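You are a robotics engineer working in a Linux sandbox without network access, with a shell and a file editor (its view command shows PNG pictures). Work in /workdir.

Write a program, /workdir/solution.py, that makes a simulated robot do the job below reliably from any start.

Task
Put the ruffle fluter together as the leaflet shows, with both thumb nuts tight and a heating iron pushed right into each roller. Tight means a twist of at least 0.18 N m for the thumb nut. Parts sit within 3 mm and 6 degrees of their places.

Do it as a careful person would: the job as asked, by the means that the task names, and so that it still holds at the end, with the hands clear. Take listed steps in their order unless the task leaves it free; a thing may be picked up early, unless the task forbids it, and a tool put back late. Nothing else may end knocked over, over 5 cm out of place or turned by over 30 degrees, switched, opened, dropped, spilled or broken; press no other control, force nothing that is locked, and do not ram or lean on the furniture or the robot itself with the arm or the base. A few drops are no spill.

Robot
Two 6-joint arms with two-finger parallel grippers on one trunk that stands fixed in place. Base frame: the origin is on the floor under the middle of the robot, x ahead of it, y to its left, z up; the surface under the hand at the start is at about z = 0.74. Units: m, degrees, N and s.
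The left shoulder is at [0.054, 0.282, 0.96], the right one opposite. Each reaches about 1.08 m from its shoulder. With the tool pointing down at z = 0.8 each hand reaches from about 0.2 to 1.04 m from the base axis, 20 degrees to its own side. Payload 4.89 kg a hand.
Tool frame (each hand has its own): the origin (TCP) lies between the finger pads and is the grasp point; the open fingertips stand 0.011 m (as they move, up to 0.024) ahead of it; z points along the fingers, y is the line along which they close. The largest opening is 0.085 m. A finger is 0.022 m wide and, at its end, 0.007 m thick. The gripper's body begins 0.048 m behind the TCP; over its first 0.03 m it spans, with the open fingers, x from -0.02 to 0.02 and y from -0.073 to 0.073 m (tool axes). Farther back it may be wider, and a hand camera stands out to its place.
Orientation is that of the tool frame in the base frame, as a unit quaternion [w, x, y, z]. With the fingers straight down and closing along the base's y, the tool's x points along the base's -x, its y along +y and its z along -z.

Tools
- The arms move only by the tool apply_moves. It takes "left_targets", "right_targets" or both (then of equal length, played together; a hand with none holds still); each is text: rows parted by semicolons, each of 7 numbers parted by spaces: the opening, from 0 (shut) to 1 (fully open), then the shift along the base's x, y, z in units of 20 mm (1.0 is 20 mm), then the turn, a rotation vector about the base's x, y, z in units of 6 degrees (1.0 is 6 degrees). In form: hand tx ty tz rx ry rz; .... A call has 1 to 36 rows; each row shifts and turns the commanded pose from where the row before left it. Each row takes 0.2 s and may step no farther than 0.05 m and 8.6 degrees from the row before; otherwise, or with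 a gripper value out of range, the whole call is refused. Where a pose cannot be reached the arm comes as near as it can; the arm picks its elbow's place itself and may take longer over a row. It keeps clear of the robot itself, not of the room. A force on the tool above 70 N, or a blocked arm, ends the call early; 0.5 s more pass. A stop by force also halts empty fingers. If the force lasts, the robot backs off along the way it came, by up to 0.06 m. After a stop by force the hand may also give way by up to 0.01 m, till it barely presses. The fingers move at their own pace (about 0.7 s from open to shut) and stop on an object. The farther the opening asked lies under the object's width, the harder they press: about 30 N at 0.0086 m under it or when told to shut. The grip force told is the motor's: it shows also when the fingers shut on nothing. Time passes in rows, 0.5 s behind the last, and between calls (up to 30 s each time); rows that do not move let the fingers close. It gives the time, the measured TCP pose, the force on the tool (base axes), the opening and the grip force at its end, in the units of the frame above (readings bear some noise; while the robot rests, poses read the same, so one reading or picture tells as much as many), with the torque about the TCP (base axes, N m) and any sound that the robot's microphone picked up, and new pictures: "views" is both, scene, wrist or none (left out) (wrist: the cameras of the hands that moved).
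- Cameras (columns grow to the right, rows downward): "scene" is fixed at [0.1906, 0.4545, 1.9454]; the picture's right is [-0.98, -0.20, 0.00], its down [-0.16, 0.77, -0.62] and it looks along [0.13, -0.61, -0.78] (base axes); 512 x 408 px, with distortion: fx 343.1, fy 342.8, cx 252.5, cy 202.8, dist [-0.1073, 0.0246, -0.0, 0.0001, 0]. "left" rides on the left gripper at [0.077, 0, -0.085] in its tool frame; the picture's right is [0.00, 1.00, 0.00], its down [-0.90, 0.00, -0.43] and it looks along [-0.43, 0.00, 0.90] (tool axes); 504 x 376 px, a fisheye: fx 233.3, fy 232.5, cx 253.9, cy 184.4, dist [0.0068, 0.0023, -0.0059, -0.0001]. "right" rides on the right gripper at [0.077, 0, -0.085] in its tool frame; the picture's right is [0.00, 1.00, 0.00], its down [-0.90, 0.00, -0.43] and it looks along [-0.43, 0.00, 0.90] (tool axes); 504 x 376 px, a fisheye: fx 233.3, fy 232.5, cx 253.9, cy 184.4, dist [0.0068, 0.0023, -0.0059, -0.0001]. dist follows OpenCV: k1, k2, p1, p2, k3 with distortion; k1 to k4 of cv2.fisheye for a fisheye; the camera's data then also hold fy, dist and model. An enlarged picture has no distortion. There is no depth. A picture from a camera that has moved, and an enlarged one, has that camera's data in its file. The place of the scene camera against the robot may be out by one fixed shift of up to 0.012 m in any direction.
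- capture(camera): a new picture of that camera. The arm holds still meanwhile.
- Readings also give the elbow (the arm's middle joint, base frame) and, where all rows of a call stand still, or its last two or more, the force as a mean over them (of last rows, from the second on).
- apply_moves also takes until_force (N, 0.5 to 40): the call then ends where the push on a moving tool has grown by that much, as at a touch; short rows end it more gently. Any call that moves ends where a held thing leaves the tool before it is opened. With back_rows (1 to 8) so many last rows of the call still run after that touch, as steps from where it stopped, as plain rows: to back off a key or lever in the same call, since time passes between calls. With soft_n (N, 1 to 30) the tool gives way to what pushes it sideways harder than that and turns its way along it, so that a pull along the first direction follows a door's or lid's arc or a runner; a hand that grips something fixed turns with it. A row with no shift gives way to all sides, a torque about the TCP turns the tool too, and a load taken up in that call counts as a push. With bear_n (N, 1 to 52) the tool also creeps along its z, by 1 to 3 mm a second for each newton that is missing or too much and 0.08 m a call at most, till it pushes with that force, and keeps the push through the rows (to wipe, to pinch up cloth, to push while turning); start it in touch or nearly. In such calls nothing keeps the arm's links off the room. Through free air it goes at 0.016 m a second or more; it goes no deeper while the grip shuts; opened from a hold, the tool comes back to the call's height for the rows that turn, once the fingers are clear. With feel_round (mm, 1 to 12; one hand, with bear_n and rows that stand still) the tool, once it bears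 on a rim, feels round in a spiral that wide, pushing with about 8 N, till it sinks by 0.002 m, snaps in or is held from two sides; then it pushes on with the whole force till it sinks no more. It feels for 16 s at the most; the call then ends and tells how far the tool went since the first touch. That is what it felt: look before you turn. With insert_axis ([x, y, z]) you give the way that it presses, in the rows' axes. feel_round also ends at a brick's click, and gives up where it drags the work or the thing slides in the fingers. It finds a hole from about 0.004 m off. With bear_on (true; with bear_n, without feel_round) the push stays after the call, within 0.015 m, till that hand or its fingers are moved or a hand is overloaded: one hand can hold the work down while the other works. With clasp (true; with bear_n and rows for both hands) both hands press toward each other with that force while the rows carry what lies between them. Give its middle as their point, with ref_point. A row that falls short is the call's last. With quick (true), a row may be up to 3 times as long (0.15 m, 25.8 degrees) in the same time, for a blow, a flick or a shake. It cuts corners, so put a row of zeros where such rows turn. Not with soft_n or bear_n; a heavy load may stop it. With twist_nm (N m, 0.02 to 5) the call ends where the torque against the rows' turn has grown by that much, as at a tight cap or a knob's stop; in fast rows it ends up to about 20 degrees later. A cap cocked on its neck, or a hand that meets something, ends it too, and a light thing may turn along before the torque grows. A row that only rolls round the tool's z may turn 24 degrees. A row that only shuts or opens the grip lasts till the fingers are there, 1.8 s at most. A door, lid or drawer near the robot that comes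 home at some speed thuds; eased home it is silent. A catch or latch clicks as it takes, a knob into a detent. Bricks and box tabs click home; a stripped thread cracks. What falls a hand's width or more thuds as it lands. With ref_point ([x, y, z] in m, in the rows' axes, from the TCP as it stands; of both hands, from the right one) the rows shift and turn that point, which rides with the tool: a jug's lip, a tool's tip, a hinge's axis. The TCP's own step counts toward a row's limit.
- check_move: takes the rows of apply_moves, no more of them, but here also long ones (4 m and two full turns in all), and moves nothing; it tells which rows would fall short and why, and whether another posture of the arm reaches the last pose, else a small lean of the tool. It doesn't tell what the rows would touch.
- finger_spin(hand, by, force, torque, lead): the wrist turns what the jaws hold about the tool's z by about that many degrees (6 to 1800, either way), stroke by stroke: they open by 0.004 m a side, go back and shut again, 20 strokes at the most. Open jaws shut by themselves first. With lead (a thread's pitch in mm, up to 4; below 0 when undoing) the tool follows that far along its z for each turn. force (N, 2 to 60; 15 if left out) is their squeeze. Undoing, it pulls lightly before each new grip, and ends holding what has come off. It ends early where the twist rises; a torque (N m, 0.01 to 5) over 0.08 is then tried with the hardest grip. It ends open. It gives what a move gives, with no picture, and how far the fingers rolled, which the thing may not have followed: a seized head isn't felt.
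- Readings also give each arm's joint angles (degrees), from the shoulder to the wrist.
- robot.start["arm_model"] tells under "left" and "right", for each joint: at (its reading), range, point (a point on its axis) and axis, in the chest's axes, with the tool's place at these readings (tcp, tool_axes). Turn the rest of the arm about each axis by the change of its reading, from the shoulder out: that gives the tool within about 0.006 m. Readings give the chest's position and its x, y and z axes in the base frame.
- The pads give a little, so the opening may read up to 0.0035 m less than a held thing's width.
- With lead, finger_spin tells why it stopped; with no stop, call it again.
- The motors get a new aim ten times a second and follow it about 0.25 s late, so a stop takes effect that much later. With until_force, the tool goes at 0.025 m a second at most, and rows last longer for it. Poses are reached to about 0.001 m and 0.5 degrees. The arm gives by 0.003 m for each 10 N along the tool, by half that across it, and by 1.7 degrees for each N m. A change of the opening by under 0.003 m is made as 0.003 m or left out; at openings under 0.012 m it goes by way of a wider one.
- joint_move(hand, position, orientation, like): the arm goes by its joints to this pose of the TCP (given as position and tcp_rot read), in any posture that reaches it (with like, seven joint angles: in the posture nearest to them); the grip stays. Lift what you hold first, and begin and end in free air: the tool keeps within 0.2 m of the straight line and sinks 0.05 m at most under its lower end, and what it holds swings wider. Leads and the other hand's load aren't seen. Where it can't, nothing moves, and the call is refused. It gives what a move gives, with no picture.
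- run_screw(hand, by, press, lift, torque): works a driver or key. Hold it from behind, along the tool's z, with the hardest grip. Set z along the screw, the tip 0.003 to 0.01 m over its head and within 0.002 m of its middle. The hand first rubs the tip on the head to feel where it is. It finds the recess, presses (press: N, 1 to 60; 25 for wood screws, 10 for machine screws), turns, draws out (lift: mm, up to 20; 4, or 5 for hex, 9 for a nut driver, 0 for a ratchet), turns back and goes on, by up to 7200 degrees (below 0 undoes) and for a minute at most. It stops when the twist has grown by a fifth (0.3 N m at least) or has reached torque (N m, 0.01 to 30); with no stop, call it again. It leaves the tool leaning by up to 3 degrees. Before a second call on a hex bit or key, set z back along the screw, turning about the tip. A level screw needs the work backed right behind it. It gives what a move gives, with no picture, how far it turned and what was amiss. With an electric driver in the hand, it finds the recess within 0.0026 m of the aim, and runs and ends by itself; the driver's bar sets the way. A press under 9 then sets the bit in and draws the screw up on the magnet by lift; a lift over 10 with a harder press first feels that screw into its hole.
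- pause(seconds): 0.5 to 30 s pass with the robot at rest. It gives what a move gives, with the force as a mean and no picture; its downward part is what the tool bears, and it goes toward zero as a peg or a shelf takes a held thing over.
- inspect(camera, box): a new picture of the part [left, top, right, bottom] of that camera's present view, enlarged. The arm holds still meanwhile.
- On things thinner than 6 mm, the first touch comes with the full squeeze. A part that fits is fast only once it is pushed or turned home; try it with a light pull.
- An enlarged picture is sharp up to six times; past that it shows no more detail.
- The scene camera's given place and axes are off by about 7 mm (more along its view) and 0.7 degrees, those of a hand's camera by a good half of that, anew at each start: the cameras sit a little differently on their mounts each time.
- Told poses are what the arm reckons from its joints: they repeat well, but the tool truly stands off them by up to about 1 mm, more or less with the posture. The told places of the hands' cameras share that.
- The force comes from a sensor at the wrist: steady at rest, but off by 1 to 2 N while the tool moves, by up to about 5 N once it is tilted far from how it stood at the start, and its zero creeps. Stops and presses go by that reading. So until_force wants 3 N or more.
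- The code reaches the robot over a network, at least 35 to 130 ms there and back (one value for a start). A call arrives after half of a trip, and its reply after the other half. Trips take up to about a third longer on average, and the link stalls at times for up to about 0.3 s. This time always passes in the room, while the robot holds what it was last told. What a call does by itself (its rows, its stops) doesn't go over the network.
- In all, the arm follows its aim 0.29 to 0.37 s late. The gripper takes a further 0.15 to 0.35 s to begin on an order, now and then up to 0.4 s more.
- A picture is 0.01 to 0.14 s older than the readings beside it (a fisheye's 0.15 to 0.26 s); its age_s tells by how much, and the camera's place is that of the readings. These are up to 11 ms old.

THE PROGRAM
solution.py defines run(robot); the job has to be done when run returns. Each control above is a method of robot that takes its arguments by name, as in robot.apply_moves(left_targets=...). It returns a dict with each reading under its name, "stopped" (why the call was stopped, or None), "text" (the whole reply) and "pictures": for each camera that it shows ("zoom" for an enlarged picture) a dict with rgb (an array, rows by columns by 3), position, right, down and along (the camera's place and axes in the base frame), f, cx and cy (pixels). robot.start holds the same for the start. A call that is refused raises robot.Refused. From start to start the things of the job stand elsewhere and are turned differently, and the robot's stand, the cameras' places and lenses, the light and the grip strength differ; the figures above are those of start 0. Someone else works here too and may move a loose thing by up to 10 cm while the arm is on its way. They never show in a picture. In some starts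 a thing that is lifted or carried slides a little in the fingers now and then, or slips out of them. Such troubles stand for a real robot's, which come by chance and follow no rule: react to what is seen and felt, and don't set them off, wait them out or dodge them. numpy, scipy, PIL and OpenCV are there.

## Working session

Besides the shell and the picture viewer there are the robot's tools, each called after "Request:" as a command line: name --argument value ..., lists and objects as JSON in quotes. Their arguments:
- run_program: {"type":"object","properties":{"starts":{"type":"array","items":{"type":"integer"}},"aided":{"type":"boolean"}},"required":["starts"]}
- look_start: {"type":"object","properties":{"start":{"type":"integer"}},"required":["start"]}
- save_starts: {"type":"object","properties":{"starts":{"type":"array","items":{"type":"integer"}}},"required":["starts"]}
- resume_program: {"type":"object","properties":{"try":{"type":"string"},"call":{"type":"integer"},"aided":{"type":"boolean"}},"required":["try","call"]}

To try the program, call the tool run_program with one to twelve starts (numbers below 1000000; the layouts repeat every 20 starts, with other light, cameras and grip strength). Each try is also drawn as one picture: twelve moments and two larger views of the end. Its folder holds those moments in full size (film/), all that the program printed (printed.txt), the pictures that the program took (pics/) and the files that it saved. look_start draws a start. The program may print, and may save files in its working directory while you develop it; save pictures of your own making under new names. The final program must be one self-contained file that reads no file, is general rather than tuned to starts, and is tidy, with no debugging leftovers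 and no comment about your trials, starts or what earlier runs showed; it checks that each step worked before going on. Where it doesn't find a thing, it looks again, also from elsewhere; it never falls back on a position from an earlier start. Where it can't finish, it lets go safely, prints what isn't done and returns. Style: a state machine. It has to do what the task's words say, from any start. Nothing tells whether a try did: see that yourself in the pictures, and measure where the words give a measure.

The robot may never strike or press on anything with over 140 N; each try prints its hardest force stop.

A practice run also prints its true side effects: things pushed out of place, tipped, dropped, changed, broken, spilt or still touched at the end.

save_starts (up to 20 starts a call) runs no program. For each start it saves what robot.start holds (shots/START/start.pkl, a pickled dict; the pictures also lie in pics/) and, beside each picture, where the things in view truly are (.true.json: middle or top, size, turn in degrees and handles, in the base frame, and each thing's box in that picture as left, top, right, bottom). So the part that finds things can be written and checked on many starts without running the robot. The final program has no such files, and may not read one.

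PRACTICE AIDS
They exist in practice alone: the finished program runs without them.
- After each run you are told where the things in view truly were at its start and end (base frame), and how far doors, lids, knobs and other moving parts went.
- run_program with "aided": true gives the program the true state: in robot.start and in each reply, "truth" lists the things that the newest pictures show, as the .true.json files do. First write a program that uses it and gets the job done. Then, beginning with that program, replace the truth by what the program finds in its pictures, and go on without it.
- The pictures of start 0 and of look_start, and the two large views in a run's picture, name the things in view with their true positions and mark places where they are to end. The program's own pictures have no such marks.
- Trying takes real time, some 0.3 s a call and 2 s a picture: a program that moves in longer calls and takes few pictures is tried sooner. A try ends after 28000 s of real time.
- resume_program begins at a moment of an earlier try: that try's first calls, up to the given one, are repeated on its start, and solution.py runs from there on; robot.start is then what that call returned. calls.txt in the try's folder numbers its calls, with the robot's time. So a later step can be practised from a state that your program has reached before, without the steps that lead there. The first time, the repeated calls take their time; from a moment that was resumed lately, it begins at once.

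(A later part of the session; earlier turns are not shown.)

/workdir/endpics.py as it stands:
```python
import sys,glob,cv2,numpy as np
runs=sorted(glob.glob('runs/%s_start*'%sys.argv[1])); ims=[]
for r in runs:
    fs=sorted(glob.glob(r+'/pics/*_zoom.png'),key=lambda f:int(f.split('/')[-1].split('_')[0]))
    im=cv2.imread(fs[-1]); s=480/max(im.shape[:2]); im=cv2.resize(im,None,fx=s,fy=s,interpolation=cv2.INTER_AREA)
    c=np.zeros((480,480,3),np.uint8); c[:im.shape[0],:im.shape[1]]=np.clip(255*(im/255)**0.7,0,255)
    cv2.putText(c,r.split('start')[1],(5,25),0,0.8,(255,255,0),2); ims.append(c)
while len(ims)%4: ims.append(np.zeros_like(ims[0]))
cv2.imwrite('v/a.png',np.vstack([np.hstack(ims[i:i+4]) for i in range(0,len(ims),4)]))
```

Request:
run_program --starts '[351,352,354,355,362,365,366,369,376,377]'

```text
start 351: the program ran to its end; ended at 1848 s after 842 calls; force stops 0; side effects: none; picture: runs/055_start351/film.png
truly, at the start (base frame, m): half bearing middle [0.698, 0.143, 0.748], turned -180.0 degrees; half bearing middle [0.563, 0.083, 0.748], turned -104.0 degrees; double bearing middle [0.719, 0.204, 0.755], turned -142.0 degrees; rubber buffer middle [0.554, -0.073, 0.747], turned -153.0 degrees; half bearing middle [0.678, 0.261, 0.748], turned 99.0 degrees; half bearing middle [0.632, 0.057, 0.748], turned -113.0 degrees; double bearing middle [0.66, -0.032, 0.755], turned 96.0 degrees; rubber buffer middle [0.795, 0.266, 0.747], turned 69.0 degrees; crank roller middle [0.711, -0.353, 0.755], turned -87.0 degrees; plain roller middle [0.836, -0.314, 0.784], turned -89.0 degrees; heating iron middle [0.889, -0.298, 0.774], turned -89.0 degrees; heating iron middle [0.934, -0.297, 0.774], turned -89.0 degrees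; fluter yoke middle [0.849, 0.145, 0.753], turned 36.0 degrees; feed block middle [0.609, -0.268, 0.767], turned 83.0 degrees; thumb nut middle [0.823, -0.132, 0.748], turned -118.0 degrees; thumb nut middle [0.855, -0.187, 0.748], turned -25.0 degrees
truly, at the end (base frame, m): half bearing middle [0.75, -0.178, 0.782], turned 90.0 degrees; half bearing middle [0.75, -0.062, 0.828], turned -90.0 degrees; double bearing middle [0.75, -0.062, 0.805], turned -90.0 degrees; rubber buffer middle [0.75, -0.178, 0.842], turned 90.0 degrees; half bearing middle [0.75, -0.062, 0.782], turned 90.0 degrees; half bearing middle [0.75, -0.178, 0.828], turned -90.0 degrees; double bearing middle [0.75, -0.178, 0.805], turned 90.0 degrees; rubber buffer middle [0.75, -0.062, 0.842], turned 90.0 degrees; crank roller middle [0.749, -0.141, 0.779], turned -90.0 degrees; plain roller middle [0.75, -0.121, 0.819], turned -90.0 degrees; heating iron middle [0.75, -0.086, 0.789], turned -90.0 degrees; heating iron middle [0.75, -0.086, 0.819], turned -90.0 degrees; fluter yoke middle [0.751, -0.119, 0.863], turned -90.0 degrees; feed block middle [0.705, -0.119, 0.779], turned 90.0 degrees; thumb nut middle [0.769, -0.178, 0.864], turned -27.0 degrees; thumb nut middle [0.769, -0.062, 0.864], turned -11.0 degrees
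PICK: the half bearing is not where it was seen
CARRY: the left hand was stopped: stopped in row 5 (left hand): the held thing left the tool; the commanded pose is now the measured one
The fluter is put together.

start 352: the program ran to its end; ended at 1951 s after 913 calls; force stops 0; side effects: none; picture: runs/055_start352/film.png
truly, at the start (base frame, m): half bearing middle [0.751, 0.23, 0.748], turned 99.0 degrees; half bearing middle [0.569, 0.245, 0.748], turned -103.0 degrees; double bearing middle [0.783, 0.172, 0.755], turned -178.0 degrees; rubber buffer middle [0.838, 0.125, 0.747], turned -69.0 degrees; half bearing middle [0.559, 0.076, 0.748], turned 52.0 degrees; half bearing middle [0.504, 0.052, 0.748], turned -89.0 degrees; double bearing middle [0.598, 0.389, 0.755], turned 60.0 degrees; rubber buffer middle [0.516, 0.277, 0.747], turned 67.0 degrees; crank roller middle [0.714, -0.211, 0.774], turned -97.0 degrees; plain roller middle [0.776, -0.198, 0.784], turned -97.0 degrees; heating iron middle [0.83, -0.19, 0.774], turned -97.0 degrees; heating iron middle [0.875, -0.195, 0.774], turned -97.0 degrees; fluter yoke middle [0.876, 0.262, 0.753], turned -80.0 degrees; feed block middle [0.786, -0.06, 0.767], turned 115.0 degrees; thumb nut middle [0.847, 0.075, 0.748], turned 38.0 degrees; thumb nut middle [0.848, -0.056, 0.748], turned 136.0 degrees
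truly, at the end (base frame, m): half bearing middle [0.7, 0.088, 0.782], turned 90.0 degrees; half bearing middle [0.7, -0.028, 0.828], turned 90.0 degrees; double bearing middle [0.7, -0.028, 0.805], turned -90.0 degrees; rubber buffer middle [0.7, -0.028, 0.842], turned -90.0 degrees; half bearing middle [0.7, -0.028, 0.782], turned -90.0 degrees; half bearing middle [0.7, 0.088, 0.828], turned 90.0 degrees; double bearing middle [0.7, 0.088, 0.805], turned -90.0 degrees; rubber buffer middle [0.7, 0.088, 0.842], turned -90.0 degrees; crank roller middle [0.699, 0.01, 0.779], turned -90.0 degrees; plain roller middle [0.7, 0.029, 0.819], turned -90.0 degrees; heating iron middle [0.7, 0.064, 0.789], turned -90.0 degrees; heating iron middle [0.7, 0.064, 0.819], turned -90.0 degrees; fluter yoke middle [0.701, 0.031, 0.863], turned -90.0 degrees; feed block middle [0.655, 0.03, 0.779], turned -90.0 degrees; thumb nut middle [0.719, -0.028, 0.864], turned 135.0 degrees; thumb nut middle [0.719, 0.088, 0.864], turned -10.0 degrees
CARRY: the left hand was stopped: stopped in row 14 (left hand): the held thing left the tool; the commanded pose is now the measured one
CARRY: the left hand was stopped: stopped in row 10 (left hand): the held thing left the tool; the commanded pose is now the measured one
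The fluter is put together.

start 354: the program ran to its end; ended at 1724 s after 888 calls; force stops 0; side effects: none; picture: runs/055_start354/film.png
truly, at the start (base frame, m): half bearing middle [0.928, 0.235, 0.748], turned -95.0 degrees; half bearing middle [0.691, 0.194, 0.748], turned -79.0 degrees; double bearing middle [0.864, -0.012, 0.755], turned -44.0 degrees; rubber buffer middle [0.486, 0.136, 0.747], turned 18.0 degrees; half bearing middle [0.7, 0.124, 0.748], turned -93.0 degrees; half bearing middle [0.696, 0.039, 0.748], turned -61.0 degrees; double bearing middle [0.763, 0.064, 0.755], turned -97.0 degrees; rubber buffer middle [0.851, -0.175, 0.747], turned -34.0 degrees; crank roller middle [0.628, -0.302, 0.755], turned -137.0 degrees; plain roller middle [0.828, -0.303, 0.784], turned -93.0 degrees; heating iron middle [0.882, -0.291, 0.774], turned -93.0 degrees; heating iron middle [0.927, -0.294, 0.774], turned -93.0 degrees; fluter yoke middle [0.889, 0.128, 0.753], turned -177.0 degrees; feed block middle [0.825, 0.248, 0.767], turned -142.0 degrees; thumb nut middle [0.943, -0.125, 0.748], turned 10.0 degrees; thumb nut middle [0.874, -0.107, 0.748], turned -71.0 degrees
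truly, at the end (base frame, m): half bearing middle [0.75, -0.128, 0.782], turned -90.0 degrees; half bearing middle [0.75, -0.012, 0.828], turned -90.0 degrees; double bearing middle [0.75, -0.012, 0.805], turned -90.0 degrees; rubber buffer middle [0.75, -0.012, 0.842], turned 90.0 degrees; half bearing middle [0.75, -0.012, 0.782], turned -90.0 degrees; half bearing middle [0.75, -0.128, 0.828], turned 90.0 degrees; double bearing middle [0.75, -0.128, 0.805], turned 90.0 degrees; rubber buffer middle [0.75, -0.128, 0.842], turned 90.0 degrees; crank roller middle [0.749, -0.091, 0.779], turned -90.0 degrees; plain roller middle [0.75, -0.071, 0.819], turned -90.0 degrees; heating iron middle [0.75, -0.036, 0.789], turned -90.0 degrees; heating iron middle [0.75, -0.036, 0.819], turned -90.0 degrees; fluter yoke middle [0.751, -0.069, 0.863], turned 90.0 degrees; feed block middle [0.704, -0.069, 0.779], turned -90.0 degrees; thumb nut middle [0.769, -0.128, 0.864], turned 104.0 degrees; thumb nut middle [0.769, -0.012, 0.864], turned -126.0 degrees
The fluter is put together.

start 355: the program ran to its end; ended at 2070 s after 1140 calls; force stops 0; side effects: none; picture: runs/055_start355/film.png
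truly, at the start (base frame, m): half bearing middle [0.484, 0.014, 0.748], turned -138.0 degrees; half bearing middle [0.59, -0.039, 0.748], turned -83.0 degrees; double bearing middle [0.75, 0.023, 0.755], turned 156.0 degrees; rubber buffer middle [0.595, -0.099, 0.747], turned 138.0 degrees; half bearing middle [0.662, 0.06, 0.748], turned 175.0 degrees; half bearing middle [0.604, 0.0, 0.748], turned -92.0 degrees; double bearing middle [0.681, -0.003, 0.755], turned 112.0 degrees; rubber buffer middle [0.599, 0.159, 0.747], turned 39.0 degrees; crank roller middle [0.499, -0.173, 0.755], turned 99.0 degrees; plain roller middle [0.792, -0.322, 0.784], turned -72.0 degrees; heating iron middle [0.837, -0.291, 0.774], turned -72.0 degrees; heating iron middle [0.88, -0.277, 0.774], turned -72.0 degrees; fluter yoke middle [0.853, 0.128, 0.753], turned -115.0 degrees; feed block middle [0.837, -0.014, 0.767], turned -115.0 degrees; thumb nut middle [0.847, -0.097, 0.748], turned -63.0 degrees; thumb nut middle [0.83, -0.157, 0.748], turned -100.0 degrees
truly, at the end (base frame, m): half bearing middle [0.7, -0.062, 0.782], turned 90.0 degrees; half bearing middle [0.7, -0.062, 0.828], turned -90.0 degrees; double bearing middle [0.7, -0.062, 0.805], turned -90.0 degrees; rubber buffer middle [0.7, -0.178, 0.842], turned -90.0 degrees; half bearing middle [0.7, -0.178, 0.782], turned 90.0 degrees; half bearing middle [0.7, -0.178, 0.828], turned -90.0 degrees; double bearing middle [0.7, -0.178, 0.805], turned -90.0 degrees; rubber buffer middle [0.7, -0.062, 0.842], turned 90.0 degrees; crank roller middle [0.7, -0.141, 0.779], turned -90.0 degrees; plain roller middle [0.7, -0.121, 0.819], turned 90.0 degrees; heating iron middle [0.7, -0.086, 0.819], turned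 -90.0 degrees; heating iron middle [0.7, -0.086, 0.789], turned -90.0 degrees; fluter yoke middle [0.701, -0.119, 0.863], turned 90.0 degrees; feed block middle [0.655, -0.12, 0.779], turned -91.0 degrees; thumb nut middle [0.719, -0.062, 0.864], turned 31.0 degrees; thumb nut middle [0.719, -0.178, 0.864], turned 23.0 degrees
PICK: the half bearing is not where it was seen
The fluter is put together.

start 362: the program ran to its end; ended at 2789 s after 1414 calls; force stops 0; side effects: none; picture: runs/055_start362/film.png
truly, at the start (base frame, m): half bearing middle [0.606, 0.145, 0.748], turned -7.0 degrees; half bearing middle [0.381, 0.096, 0.748], turned -108.0 degrees; double bearing middle [0.768, 0.176, 0.755], turned -148.0 degrees; rubber buffer middle [0.537, 0.323, 0.747], turned -97.0 degrees; half bearing middle [0.525, 0.04, 0.748], turned 87.0 degrees; half bearing middle [0.508, 0.106, 0.748], turned -125.0 degrees; double bearing middle [0.689, 0.061, 0.755], turned 46.0 degrees; rubber buffer middle [0.434, -0.113, 0.747], turned -34.0 degrees; crank roller middle [0.506, -0.275, 0.755], turned 68.0 degrees; plain roller middle [0.691, -0.26, 0.784], turned -95.0 degrees; heating iron middle [0.745, -0.25, 0.774], turned -95.0 degrees; heating iron middle [0.79, -0.253, 0.774], turned -95.0 degrees; fluter yoke middle [0.638, 0.252, 0.753], turned -10.0 degrees; feed block middle [0.778, 0.114, 0.767], turned 172.0 degrees; thumb nut middle [0.734, -0.05, 0.748], turned 48.0 degrees; thumb nut middle [0.679, -0.049, 0.748], turned -88.0 degrees
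truly, at the end (base frame, m): half bearing middle [0.6, -0.012, 0.782], turned -90.0 degrees; half bearing middle [0.6, -0.128, 0.828], turned 90.0 degrees; double bearing middle [0.6, -0.012, 0.805], turned -90.0 degrees; rubber buffer middle [0.6, -0.128, 0.842], turned 90.0 degrees; half bearing middle [0.6, -0.128, 0.782], turned 90.0 degrees; half bearing middle [0.6, -0.012, 0.828], turned 90.0 degrees; double bearing middle [0.6, -0.128, 0.805], turned 90.0 degrees; rubber buffer middle [0.6, -0.012, 0.842], turned -90.0 degrees; crank roller middle [0.599, -0.091, 0.779], turned -90.0 degrees; plain roller middle [0.6, -0.071, 0.819], turned -90.0 degrees; heating iron middle [0.6, -0.036, 0.789], turned -90.0 degrees; heating iron middle [0.6, -0.036, 0.819], turned -90.0 degrees; fluter yoke middle [0.601, -0.069, 0.863], turned 90.0 degrees; feed block middle [0.555, -0.07, 0.779], turned -90.0 degrees; thumb nut middle [0.619, -0.012, 0.864], turned 65.0 degrees; thumb nut middle [0.619, -0.128, 0.864], turned 24.0 degrees
CARRY: the right hand was stopped: stopped in row 5 (right hand): the held thing left the tool; the commanded pose is now the measured one
CARRY: the left hand was stopped: stopped in row 4 (left hand): the held thing left the tool; the commanded pose is now the measured one
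CARRY: the right hand was stopped: stopped in row 5 (right hand): the held thing left the tool; the commanded pose is now the measured one
PICK: the half bearing is not where it was seen
LINE_UP: the heating iron has slid too far in the fingers
The fluter is put together.

start 365: the program ran to its end; ended at 2021 s after 922 calls; force stops 0; side effects: none; picture: runs/055_start365/film.png
truly, at the start (base frame, m): half bearing middle [0.403, 0.315, 0.748], turned -15.0 degrees; half bearing middle [0.616, 0.113, 0.748], turned -109.0 degrees; double bearing middle [0.393, 0.11, 0.755], turned 73.0 degrees; rubber buffer middle [0.634, 0.281, 0.747], turned 153.0 degrees; half bearing middle [0.465, 0.194, 0.748], turned 141.0 degrees; half bearing middle [0.412, -0.033, 0.748], turned -124.0 degrees; double bearing middle [0.709, 0.268, 0.755], turned -109.0 degrees; rubber buffer middle [0.76, -0.059, 0.747], turned 61.0 degrees; crank roller middle [0.444, -0.249, 0.763], turned -58.0 degrees; plain roller middle [0.574, -0.318, 0.784], turned -90.0 degrees; heating iron middle [0.627, -0.302, 0.774], turned -90.0 degrees; heating iron middle [0.672, -0.302, 0.774], turned -90.0 degrees; fluter yoke middle [0.73, 0.149, 0.753], turned 23.0 degrees; feed block middle [0.703, 0.028, 0.767], turned -29.0 degrees; thumb nut middle [0.692, -0.131, 0.748], turned -20.0 degrees; thumb nut middle [0.612, -0.197, 0.748], turned 126.0 degrees
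truly, at the end (base frame, m): half bearing middle [0.6, -0.128, 0.782], turned 90.0 degrees; half bearing middle [0.6, -0.128, 0.828], turned 90.0 degrees; double bearing middle [0.6, -0.012, 0.805], turned -90.0 degrees; rubber buffer middle [0.6, -0.128, 0.842], turned -90.0 degrees; half bearing middle [0.6, -0.012, 0.782], turned -90.0 degrees; half bearing middle [0.6, -0.012, 0.828], turned -90.0 degrees; double bearing middle [0.6, -0.128, 0.805], turned -90.0 degrees; rubber buffer middle [0.6, -0.012, 0.842], turned -90.0 degrees; crank roller middle [0.599, -0.091, 0.779], turned -90.0 degrees; plain roller middle [0.6, -0.071, 0.819], turned 90.0 degrees; heating iron middle [0.6, -0.036, 0.819], turned -90.0 degrees; heating iron middle [0.6, -0.036, 0.789], turned -90.0 degrees; fluter yoke middle [0.601, -0.069, 0.863], turned -90.0 degrees; feed block middle [0.555, -0.07, 0.779], turned -90.0 degrees; thumb nut middle [0.619, -0.012, 0.864], turned -166.0 degrees; thumb nut middle [0.619, -0.128, 0.864], turned -129.0 degrees
PICK: the right hand was stopped: stopped in row 4 (right hand): the held thing left the tool; the commanded pose is now the measured one
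The fluter is put together.

start 366: the program ran to its end; ended at 2107 s after 976 calls; force stops 0; side effects: none; picture: runs/055_start366/film.png
truly, at the start (base frame, m): half bearing middle [0.783, 0.03, 0.748], turned 76.0 degrees; half bearing middle [0.551, 0.004, 0.748], turned -57.0 degrees; double bearing middle [0.693, 0.332, 0.755], turned 21.0 degrees; rubber buffer middle [0.822, -0.055, 0.747], turned -125.0 degrees; half bearing middle [0.599, 0.231, 0.748], turned 30.0 degrees; half bearing middle [0.529, 0.052, 0.748], turned -64.0 degrees; double bearing middle [0.504, 0.29, 0.755], turned 88.0 degrees; rubber buffer middle [0.8, 0.077, 0.747], turned -63.0 degrees; crank roller middle [0.479, -0.216, 0.755], turned -112.0 degrees; plain roller middle [0.768, -0.301, 0.784], turned -109.0 degrees; heating iron middle [0.823, -0.304, 0.774], turned -109.0 degrees; heating iron middle [0.866, -0.318, 0.774], turned -109.0 degrees; fluter yoke middle [0.868, 0.268, 0.753], turned 36.0 degrees; feed block middle [0.679, 0.107, 0.767], turned -77.0 degrees; thumb nut middle [0.833, 0.022, 0.748], turned 86.0 degrees; thumb nut middle [0.826, -0.161, 0.748], turned 7.0 degrees
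truly, at the end (base frame, m): half bearing middle [0.7, -0.012, 0.782], turned 90.0 degrees; half bearing middle [0.7, -0.128, 0.782], turned 90.0 degrees; double bearing middle [0.7, -0.012, 0.805], turned -90.0 degrees; rubber buffer middle [0.7, -0.012, 0.842], turned 90.0 degrees; half bearing middle [0.7, -0.128, 0.828], turned 90.0 degrees; half bearing middle [0.7, -0.012, 0.828], turned -90.0 degrees; double bearing middle [0.7, -0.128, 0.805], turned -90.0 degrees; rubber buffer middle [0.7, -0.128, 0.842], turned 90.0 degrees; crank roller middle [0.699, -0.091, 0.779], turned -90.0 degrees; plain roller middle [0.7, -0.071, 0.819], turned -90.0 degrees; heating iron middle [0.699, -0.036, 0.789], turned -90.0 degrees; heating iron middle [0.7, -0.036, 0.819], turned -90.0 degrees; fluter yoke middle [0.701, -0.069, 0.863], turned -90.0 degrees; feed block middle [0.655, -0.07, 0.779], turned -90.0 degrees; thumb nut middle [0.719, -0.012, 0.864], turned -102.0 degrees; thumb nut middle [0.719, -0.128, 0.864], turned -1.0 degrees
CARRY: the left hand was stopped: stopped in row 13 (left hand): the held thing left the tool; the commanded pose is now the measured one
CARRY: the thumb nut has slipped out
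The fluter is put together.

start 369: the program ran to its end; ended at 1608 s after 732 calls; force stops 0; side effects: none; picture: runs/055_start369/film.png
truly, at the start (base frame, m): half bearing middle [0.602, 0.05, 0.748], turned -64.0 degrees; half bearing middle [0.541, 0.173, 0.748], turned -73.0 degrees; double bearing middle [0.792, 0.086, 0.755], turned 50.0 degrees; rubber buffer middle [0.484, 0.399, 0.747], turned -90.0 degrees; half bearing middle [0.838, 0.355, 0.748], turned 44.0 degrees; half bearing middle [0.673, 0.154, 0.748], turned -120.0 degrees; double bearing middle [0.794, 0.406, 0.755], turned -45.0 degrees; rubber buffer middle [0.504, 0.045, 0.747], turned -5.0 degrees; crank roller middle [0.512, -0.132, 0.755], turned 169.0 degrees; plain roller middle [0.763, -0.206, 0.784], turned -68.0 degrees; heating iron middle [0.806, -0.172, 0.774], turned -68.0 degrees; heating iron middle [0.847, -0.155, 0.774], turned -68.0 degrees; fluter yoke middle [0.804, 0.219, 0.753], turned 164.0 degrees; feed block middle [0.576, -0.023, 0.767], turned -76.0 degrees; thumb nut middle [0.866, 0.108, 0.748], turned -59.0 degrees; thumb nut middle [0.826, 0.005, 0.748], turned -149.0 degrees
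truly, at the end (base frame, m): half bearing middle [0.7, -0.028, 0.782], turned -90.0 degrees; half bearing middle [0.7, 0.088, 0.828], turned 90.0 degrees; double bearing middle [0.7, -0.028, 0.805], turned 90.0 degrees; rubber buffer middle [0.7, -0.028, 0.842], turned -90.0 degrees; half bearing middle [0.7, 0.088, 0.782], turned 90.0 degrees; half bearing middle [0.7, -0.028, 0.828], turned 90.0 degrees; double bearing middle [0.7, 0.088, 0.805], turned 90.0 degrees; rubber buffer middle [0.7, 0.088, 0.842], turned 90.0 degrees; crank roller middle [0.699, 0.01, 0.779], turned -90.0 degrees; plain roller middle [0.7, 0.029, 0.819], turned -90.0 degrees; heating iron middle [0.7, 0.064, 0.819], turned -90.0 degrees; heating iron middle [0.7, 0.064, 0.789], turned -90.0 degrees; fluter yoke middle [0.701, 0.031, 0.863], turned -90.0 degrees; feed block middle [0.654, 0.031, 0.779], turned 90.0 degrees; thumb nut middle [0.719, 0.088, 0.864], turned -42.0 degrees; thumb nut middle [0.719, -0.028, 0.864], turned -142.0 degrees
PICK: the left hand was stopped: stopped in row 3 (left hand): the held thing left the tool; the commanded pose is now the measured one
The fluter is put together.

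start 376: the program ran to its end; ended at 1955 s after 995 calls; force stops 0; side effects: none; picture: runs/055_start376/film.png
truly, at the start (base frame, m): half bearing middle [0.681, 0.319, 0.748], turned -9.0 degrees; half bearing middle [0.798, 0.172, 0.748], turned -124.0 degrees; double bearing middle [0.678, 0.265, 0.755], turned 101.0 degrees; rubber buffer middle [0.832, 0.016, 0.747], turned -160.0 degrees; half bearing middle [0.808, 0.09, 0.748], turned 63.0 degrees; half bearing middle [0.67, 0.156, 0.748], turned -86.0 degrees; double bearing middle [0.726, 0.107, 0.755], turned 88.0 degrees; rubber buffer middle [0.788, 0.239, 0.747], turned 99.0 degrees; crank roller middle [0.602, -0.154, 0.755], turned 163.0 degrees; plain roller middle [0.835, -0.277, 0.784], turned -101.0 degrees; heating iron middle [0.89, -0.273, 0.774], turned -101.0 degrees; heating iron middle [0.934, -0.282, 0.774], turned -101.0 degrees; fluter yoke middle [0.871, 0.289, 0.753], turned 75.0 degrees; feed block middle [0.937, 0.07, 0.767], turned 70.0 degrees; thumb nut middle [0.894, -0.132, 0.748], turned -117.0 degrees; thumb nut middle [0.942, -0.037, 0.748], turned -127.0 degrees
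truly, at the end (base frame, m): half bearing middle [0.75, 0.038, 0.782], turned 90.0 degrees; half bearing middle [0.75, 0.038, 0.828], turned -90.0 degrees; double bearing middle [0.75, 0.038, 0.805], turned 90.0 degrees; rubber buffer middle [0.75, -0.078, 0.842], turned -90.0 degrees; half bearing middle [0.75, -0.078, 0.782], turned -90.0 degrees; half bearing middle [0.75, -0.078, 0.828], turned 90.0 degrees; double bearing middle [0.75, -0.078, 0.805], turned 90.0 degrees; rubber buffer middle [0.75, 0.038, 0.842], turned 90.0 degrees; crank roller middle [0.75, -0.041, 0.779], turned -90.0 degrees; plain roller middle [0.75, -0.021, 0.819], turned -90.0 degrees; heating iron middle [0.75, 0.014, 0.789], turned -90.0 degrees; heating iron middle [0.75, 0.014, 0.819], turned -90.0 degrees; fluter yoke middle [0.751, -0.019, 0.863], turned -90.0 degrees; feed block middle [0.704, -0.02, 0.779], turned 90.0 degrees; thumb nut middle [0.769, 0.038, 0.864], turned 174.0 degrees; thumb nut middle [0.769, -0.078, 0.864], turned -22.0 degrees
PICK: the left hand was stopped: stopped in row 4 (left hand): the held thing left the tool; the commanded pose is now the measured one
The fluter is put together.

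start 377: the program ran to its end; ended at 2191 s after 1166 calls; force stops 0; side effects: none; picture: runs/055_start377/film.png
truly, at the start (base frame, m): half bearing middle [0.649, 0.346, 0.748], turned -16.0 degrees; half bearing middle [0.635, 0.133, 0.748], turned -90.0 degrees; double bearing middle [0.53, 0.065, 0.755], turned 73.0 degrees; rubber buffer middle [0.418, 0.287, 0.747], turned -133.0 degrees; half bearing middle [0.761, 0.067, 0.748], turned -161.0 degrees; half bearing middle [0.654, 0.187, 0.748], turned -67.0 degrees; double bearing middle [0.603, 0.322, 0.755], turned -159.0 degrees; rubber buffer middle [0.651, 0.407, 0.747], turned -62.0 degrees; crank roller middle [0.624, -0.086, 0.761], turned 68.0 degrees; plain roller middle [0.792, -0.207, 0.784], turned -107.0 degrees; heating iron middle [0.847, -0.209, 0.774], turned -107.0 degrees; heating iron middle [0.89, -0.222, 0.774], turned -107.0 degrees; fluter yoke middle [0.77, 0.23, 0.753], turned 115.0 degrees; feed block middle [0.88, 0.195, 0.767], turned -100.0 degrees; thumb nut middle [0.847, -0.067, 0.748], turned 66.0 degrees; thumb nut middle [0.767, -0.06, 0.748], turned 5.0 degrees
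truly, at the end (base frame, m): half bearing middle [0.7, 0.088, 0.782], turned 90.0 degrees; half bearing middle [0.7, -0.028, 0.828], turned 90.0 degrees; double bearing middle [0.7, -0.028, 0.805], turned 90.0 degrees; rubber buffer middle [0.7, -0.028, 0.842], turned -90.0 degrees; half bearing middle [0.7, -0.028, 0.782], turned -90.0 degrees; half bearing middle [0.7, 0.088, 0.828], turned -90.0 degrees; double bearing middle [0.7, 0.088, 0.805], turned -90.0 degrees; rubber buffer middle [0.7, 0.088, 0.842], turned -90.0 degrees; crank roller middle [0.699, 0.009, 0.779], turned -90.0 degrees; plain roller middle [0.7, 0.029, 0.819], turned 90.0 degrees; heating iron middle [0.7, 0.064, 0.789], turned -90.0 degrees; heating iron middle [0.7, 0.064, 0.819], turned -90.0 degrees; fluter yoke middle [0.701, 0.031, 0.863], turned -90.0 degrees; feed block middle [0.655, 0.03, 0.779], turned -90.0 degrees; thumb nut middle [0.719, 0.088, 0.864], turned -84.0 degrees; thumb nut middle [0.719, -0.028, 0.864], turned 92.0 degrees
PICK: the double bearing is not where it was seen
The fluter is put together.
```

```bash
cd /workdir; cmp solution.py /tmp/final_055.py && cmp solution.py runs/055_start377/solution.py && echo "same file as tried"; grep -c "open(\|pickle\|truth\|DBG\|imread\|np.load" solution.py; grep -l "left the tool\|slipped out" runs/055*/printed.txt | wc -l; python3 endpics.py 055
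```

```text
same file as tried
0
7
```

View /workdir/v/a.png

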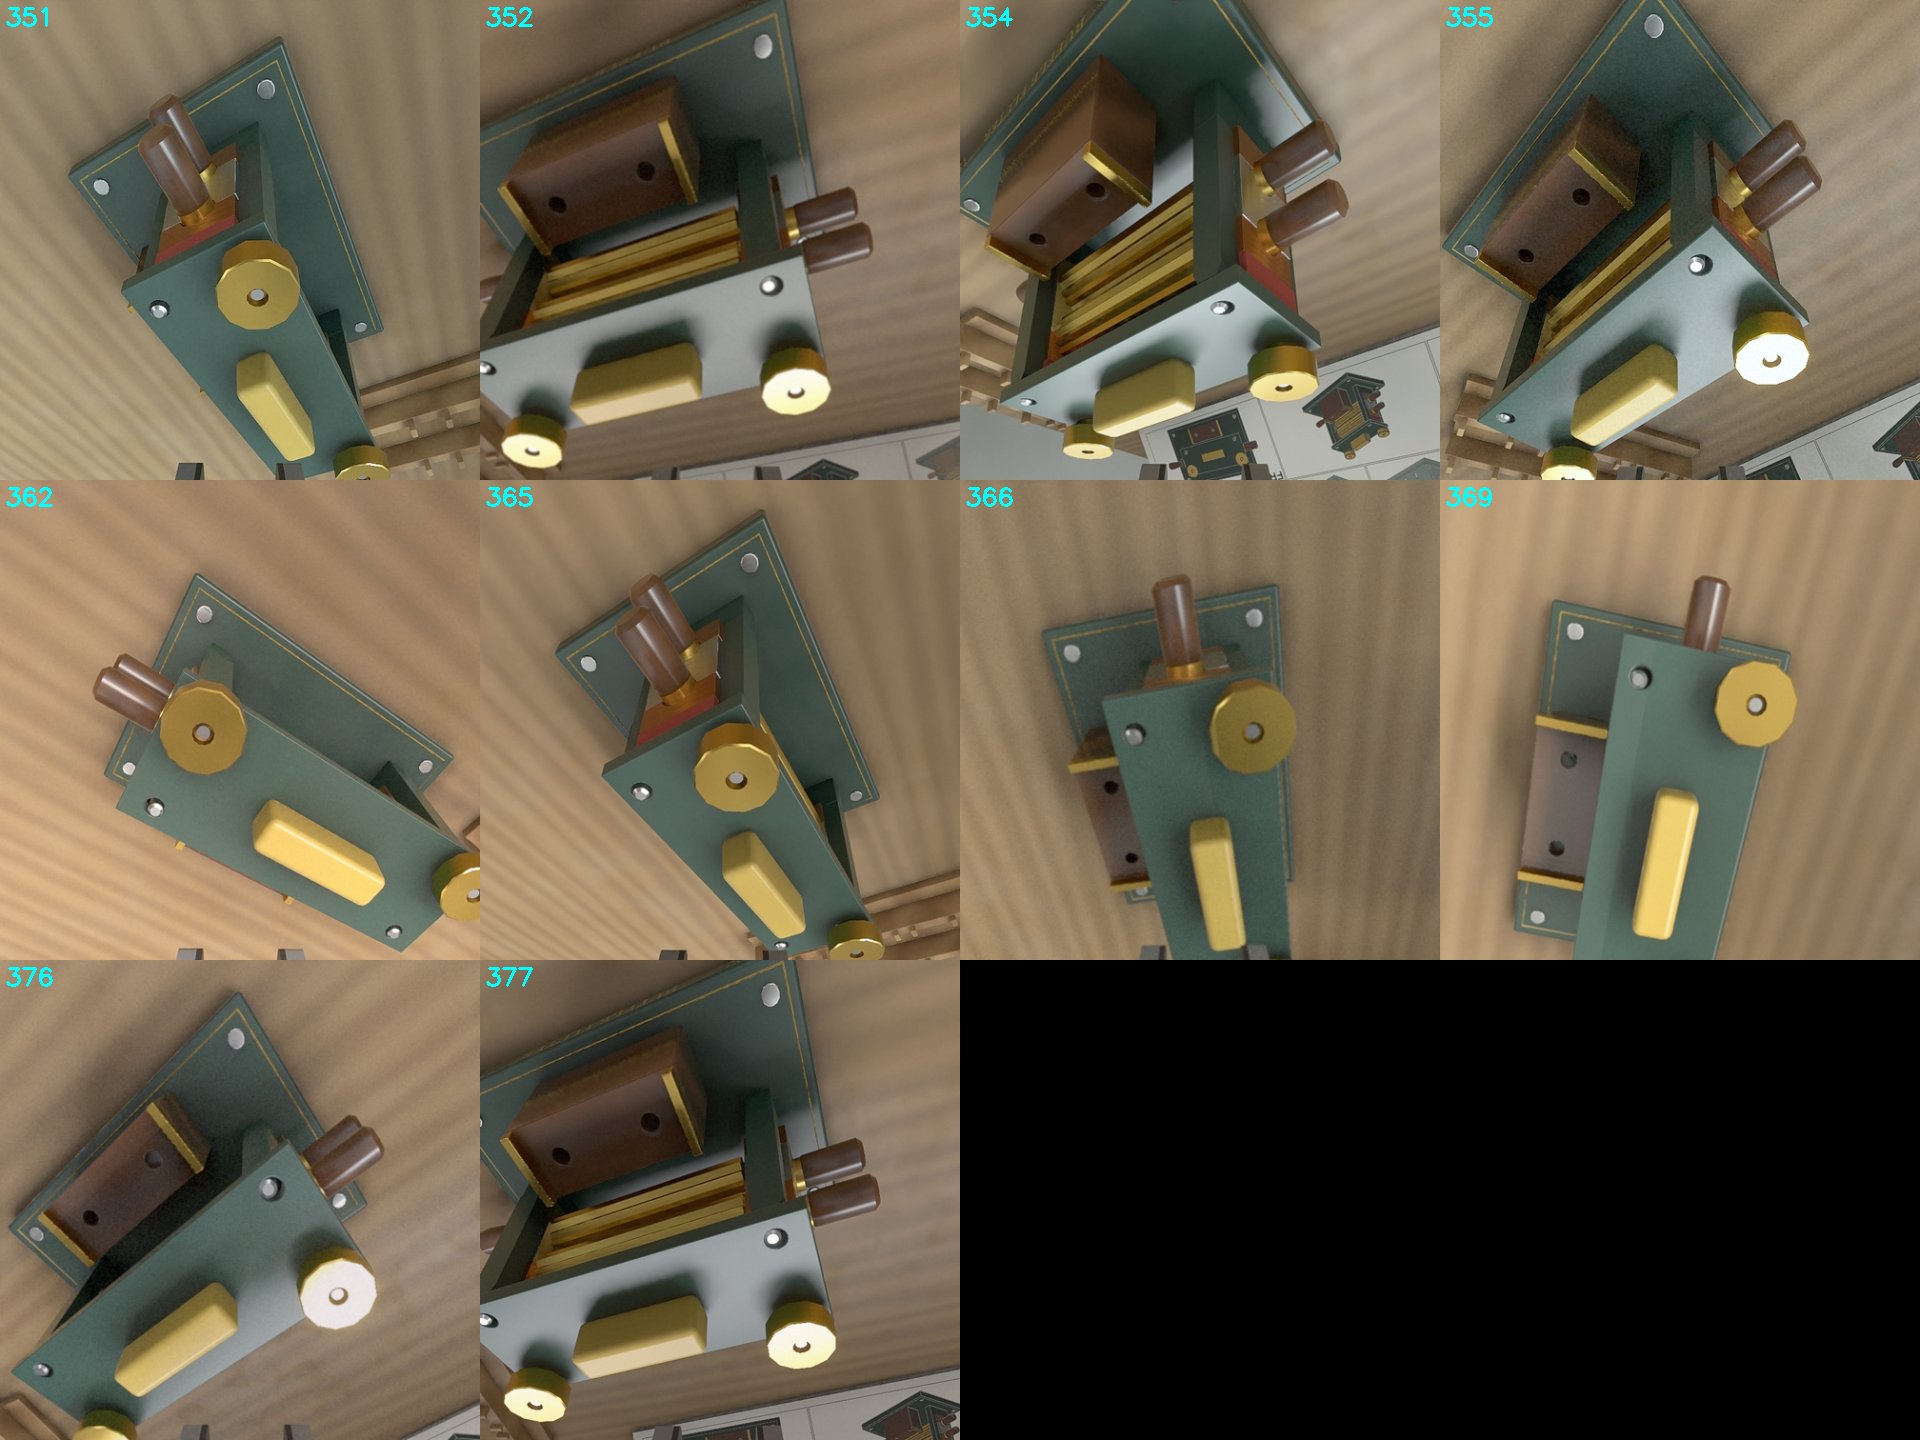

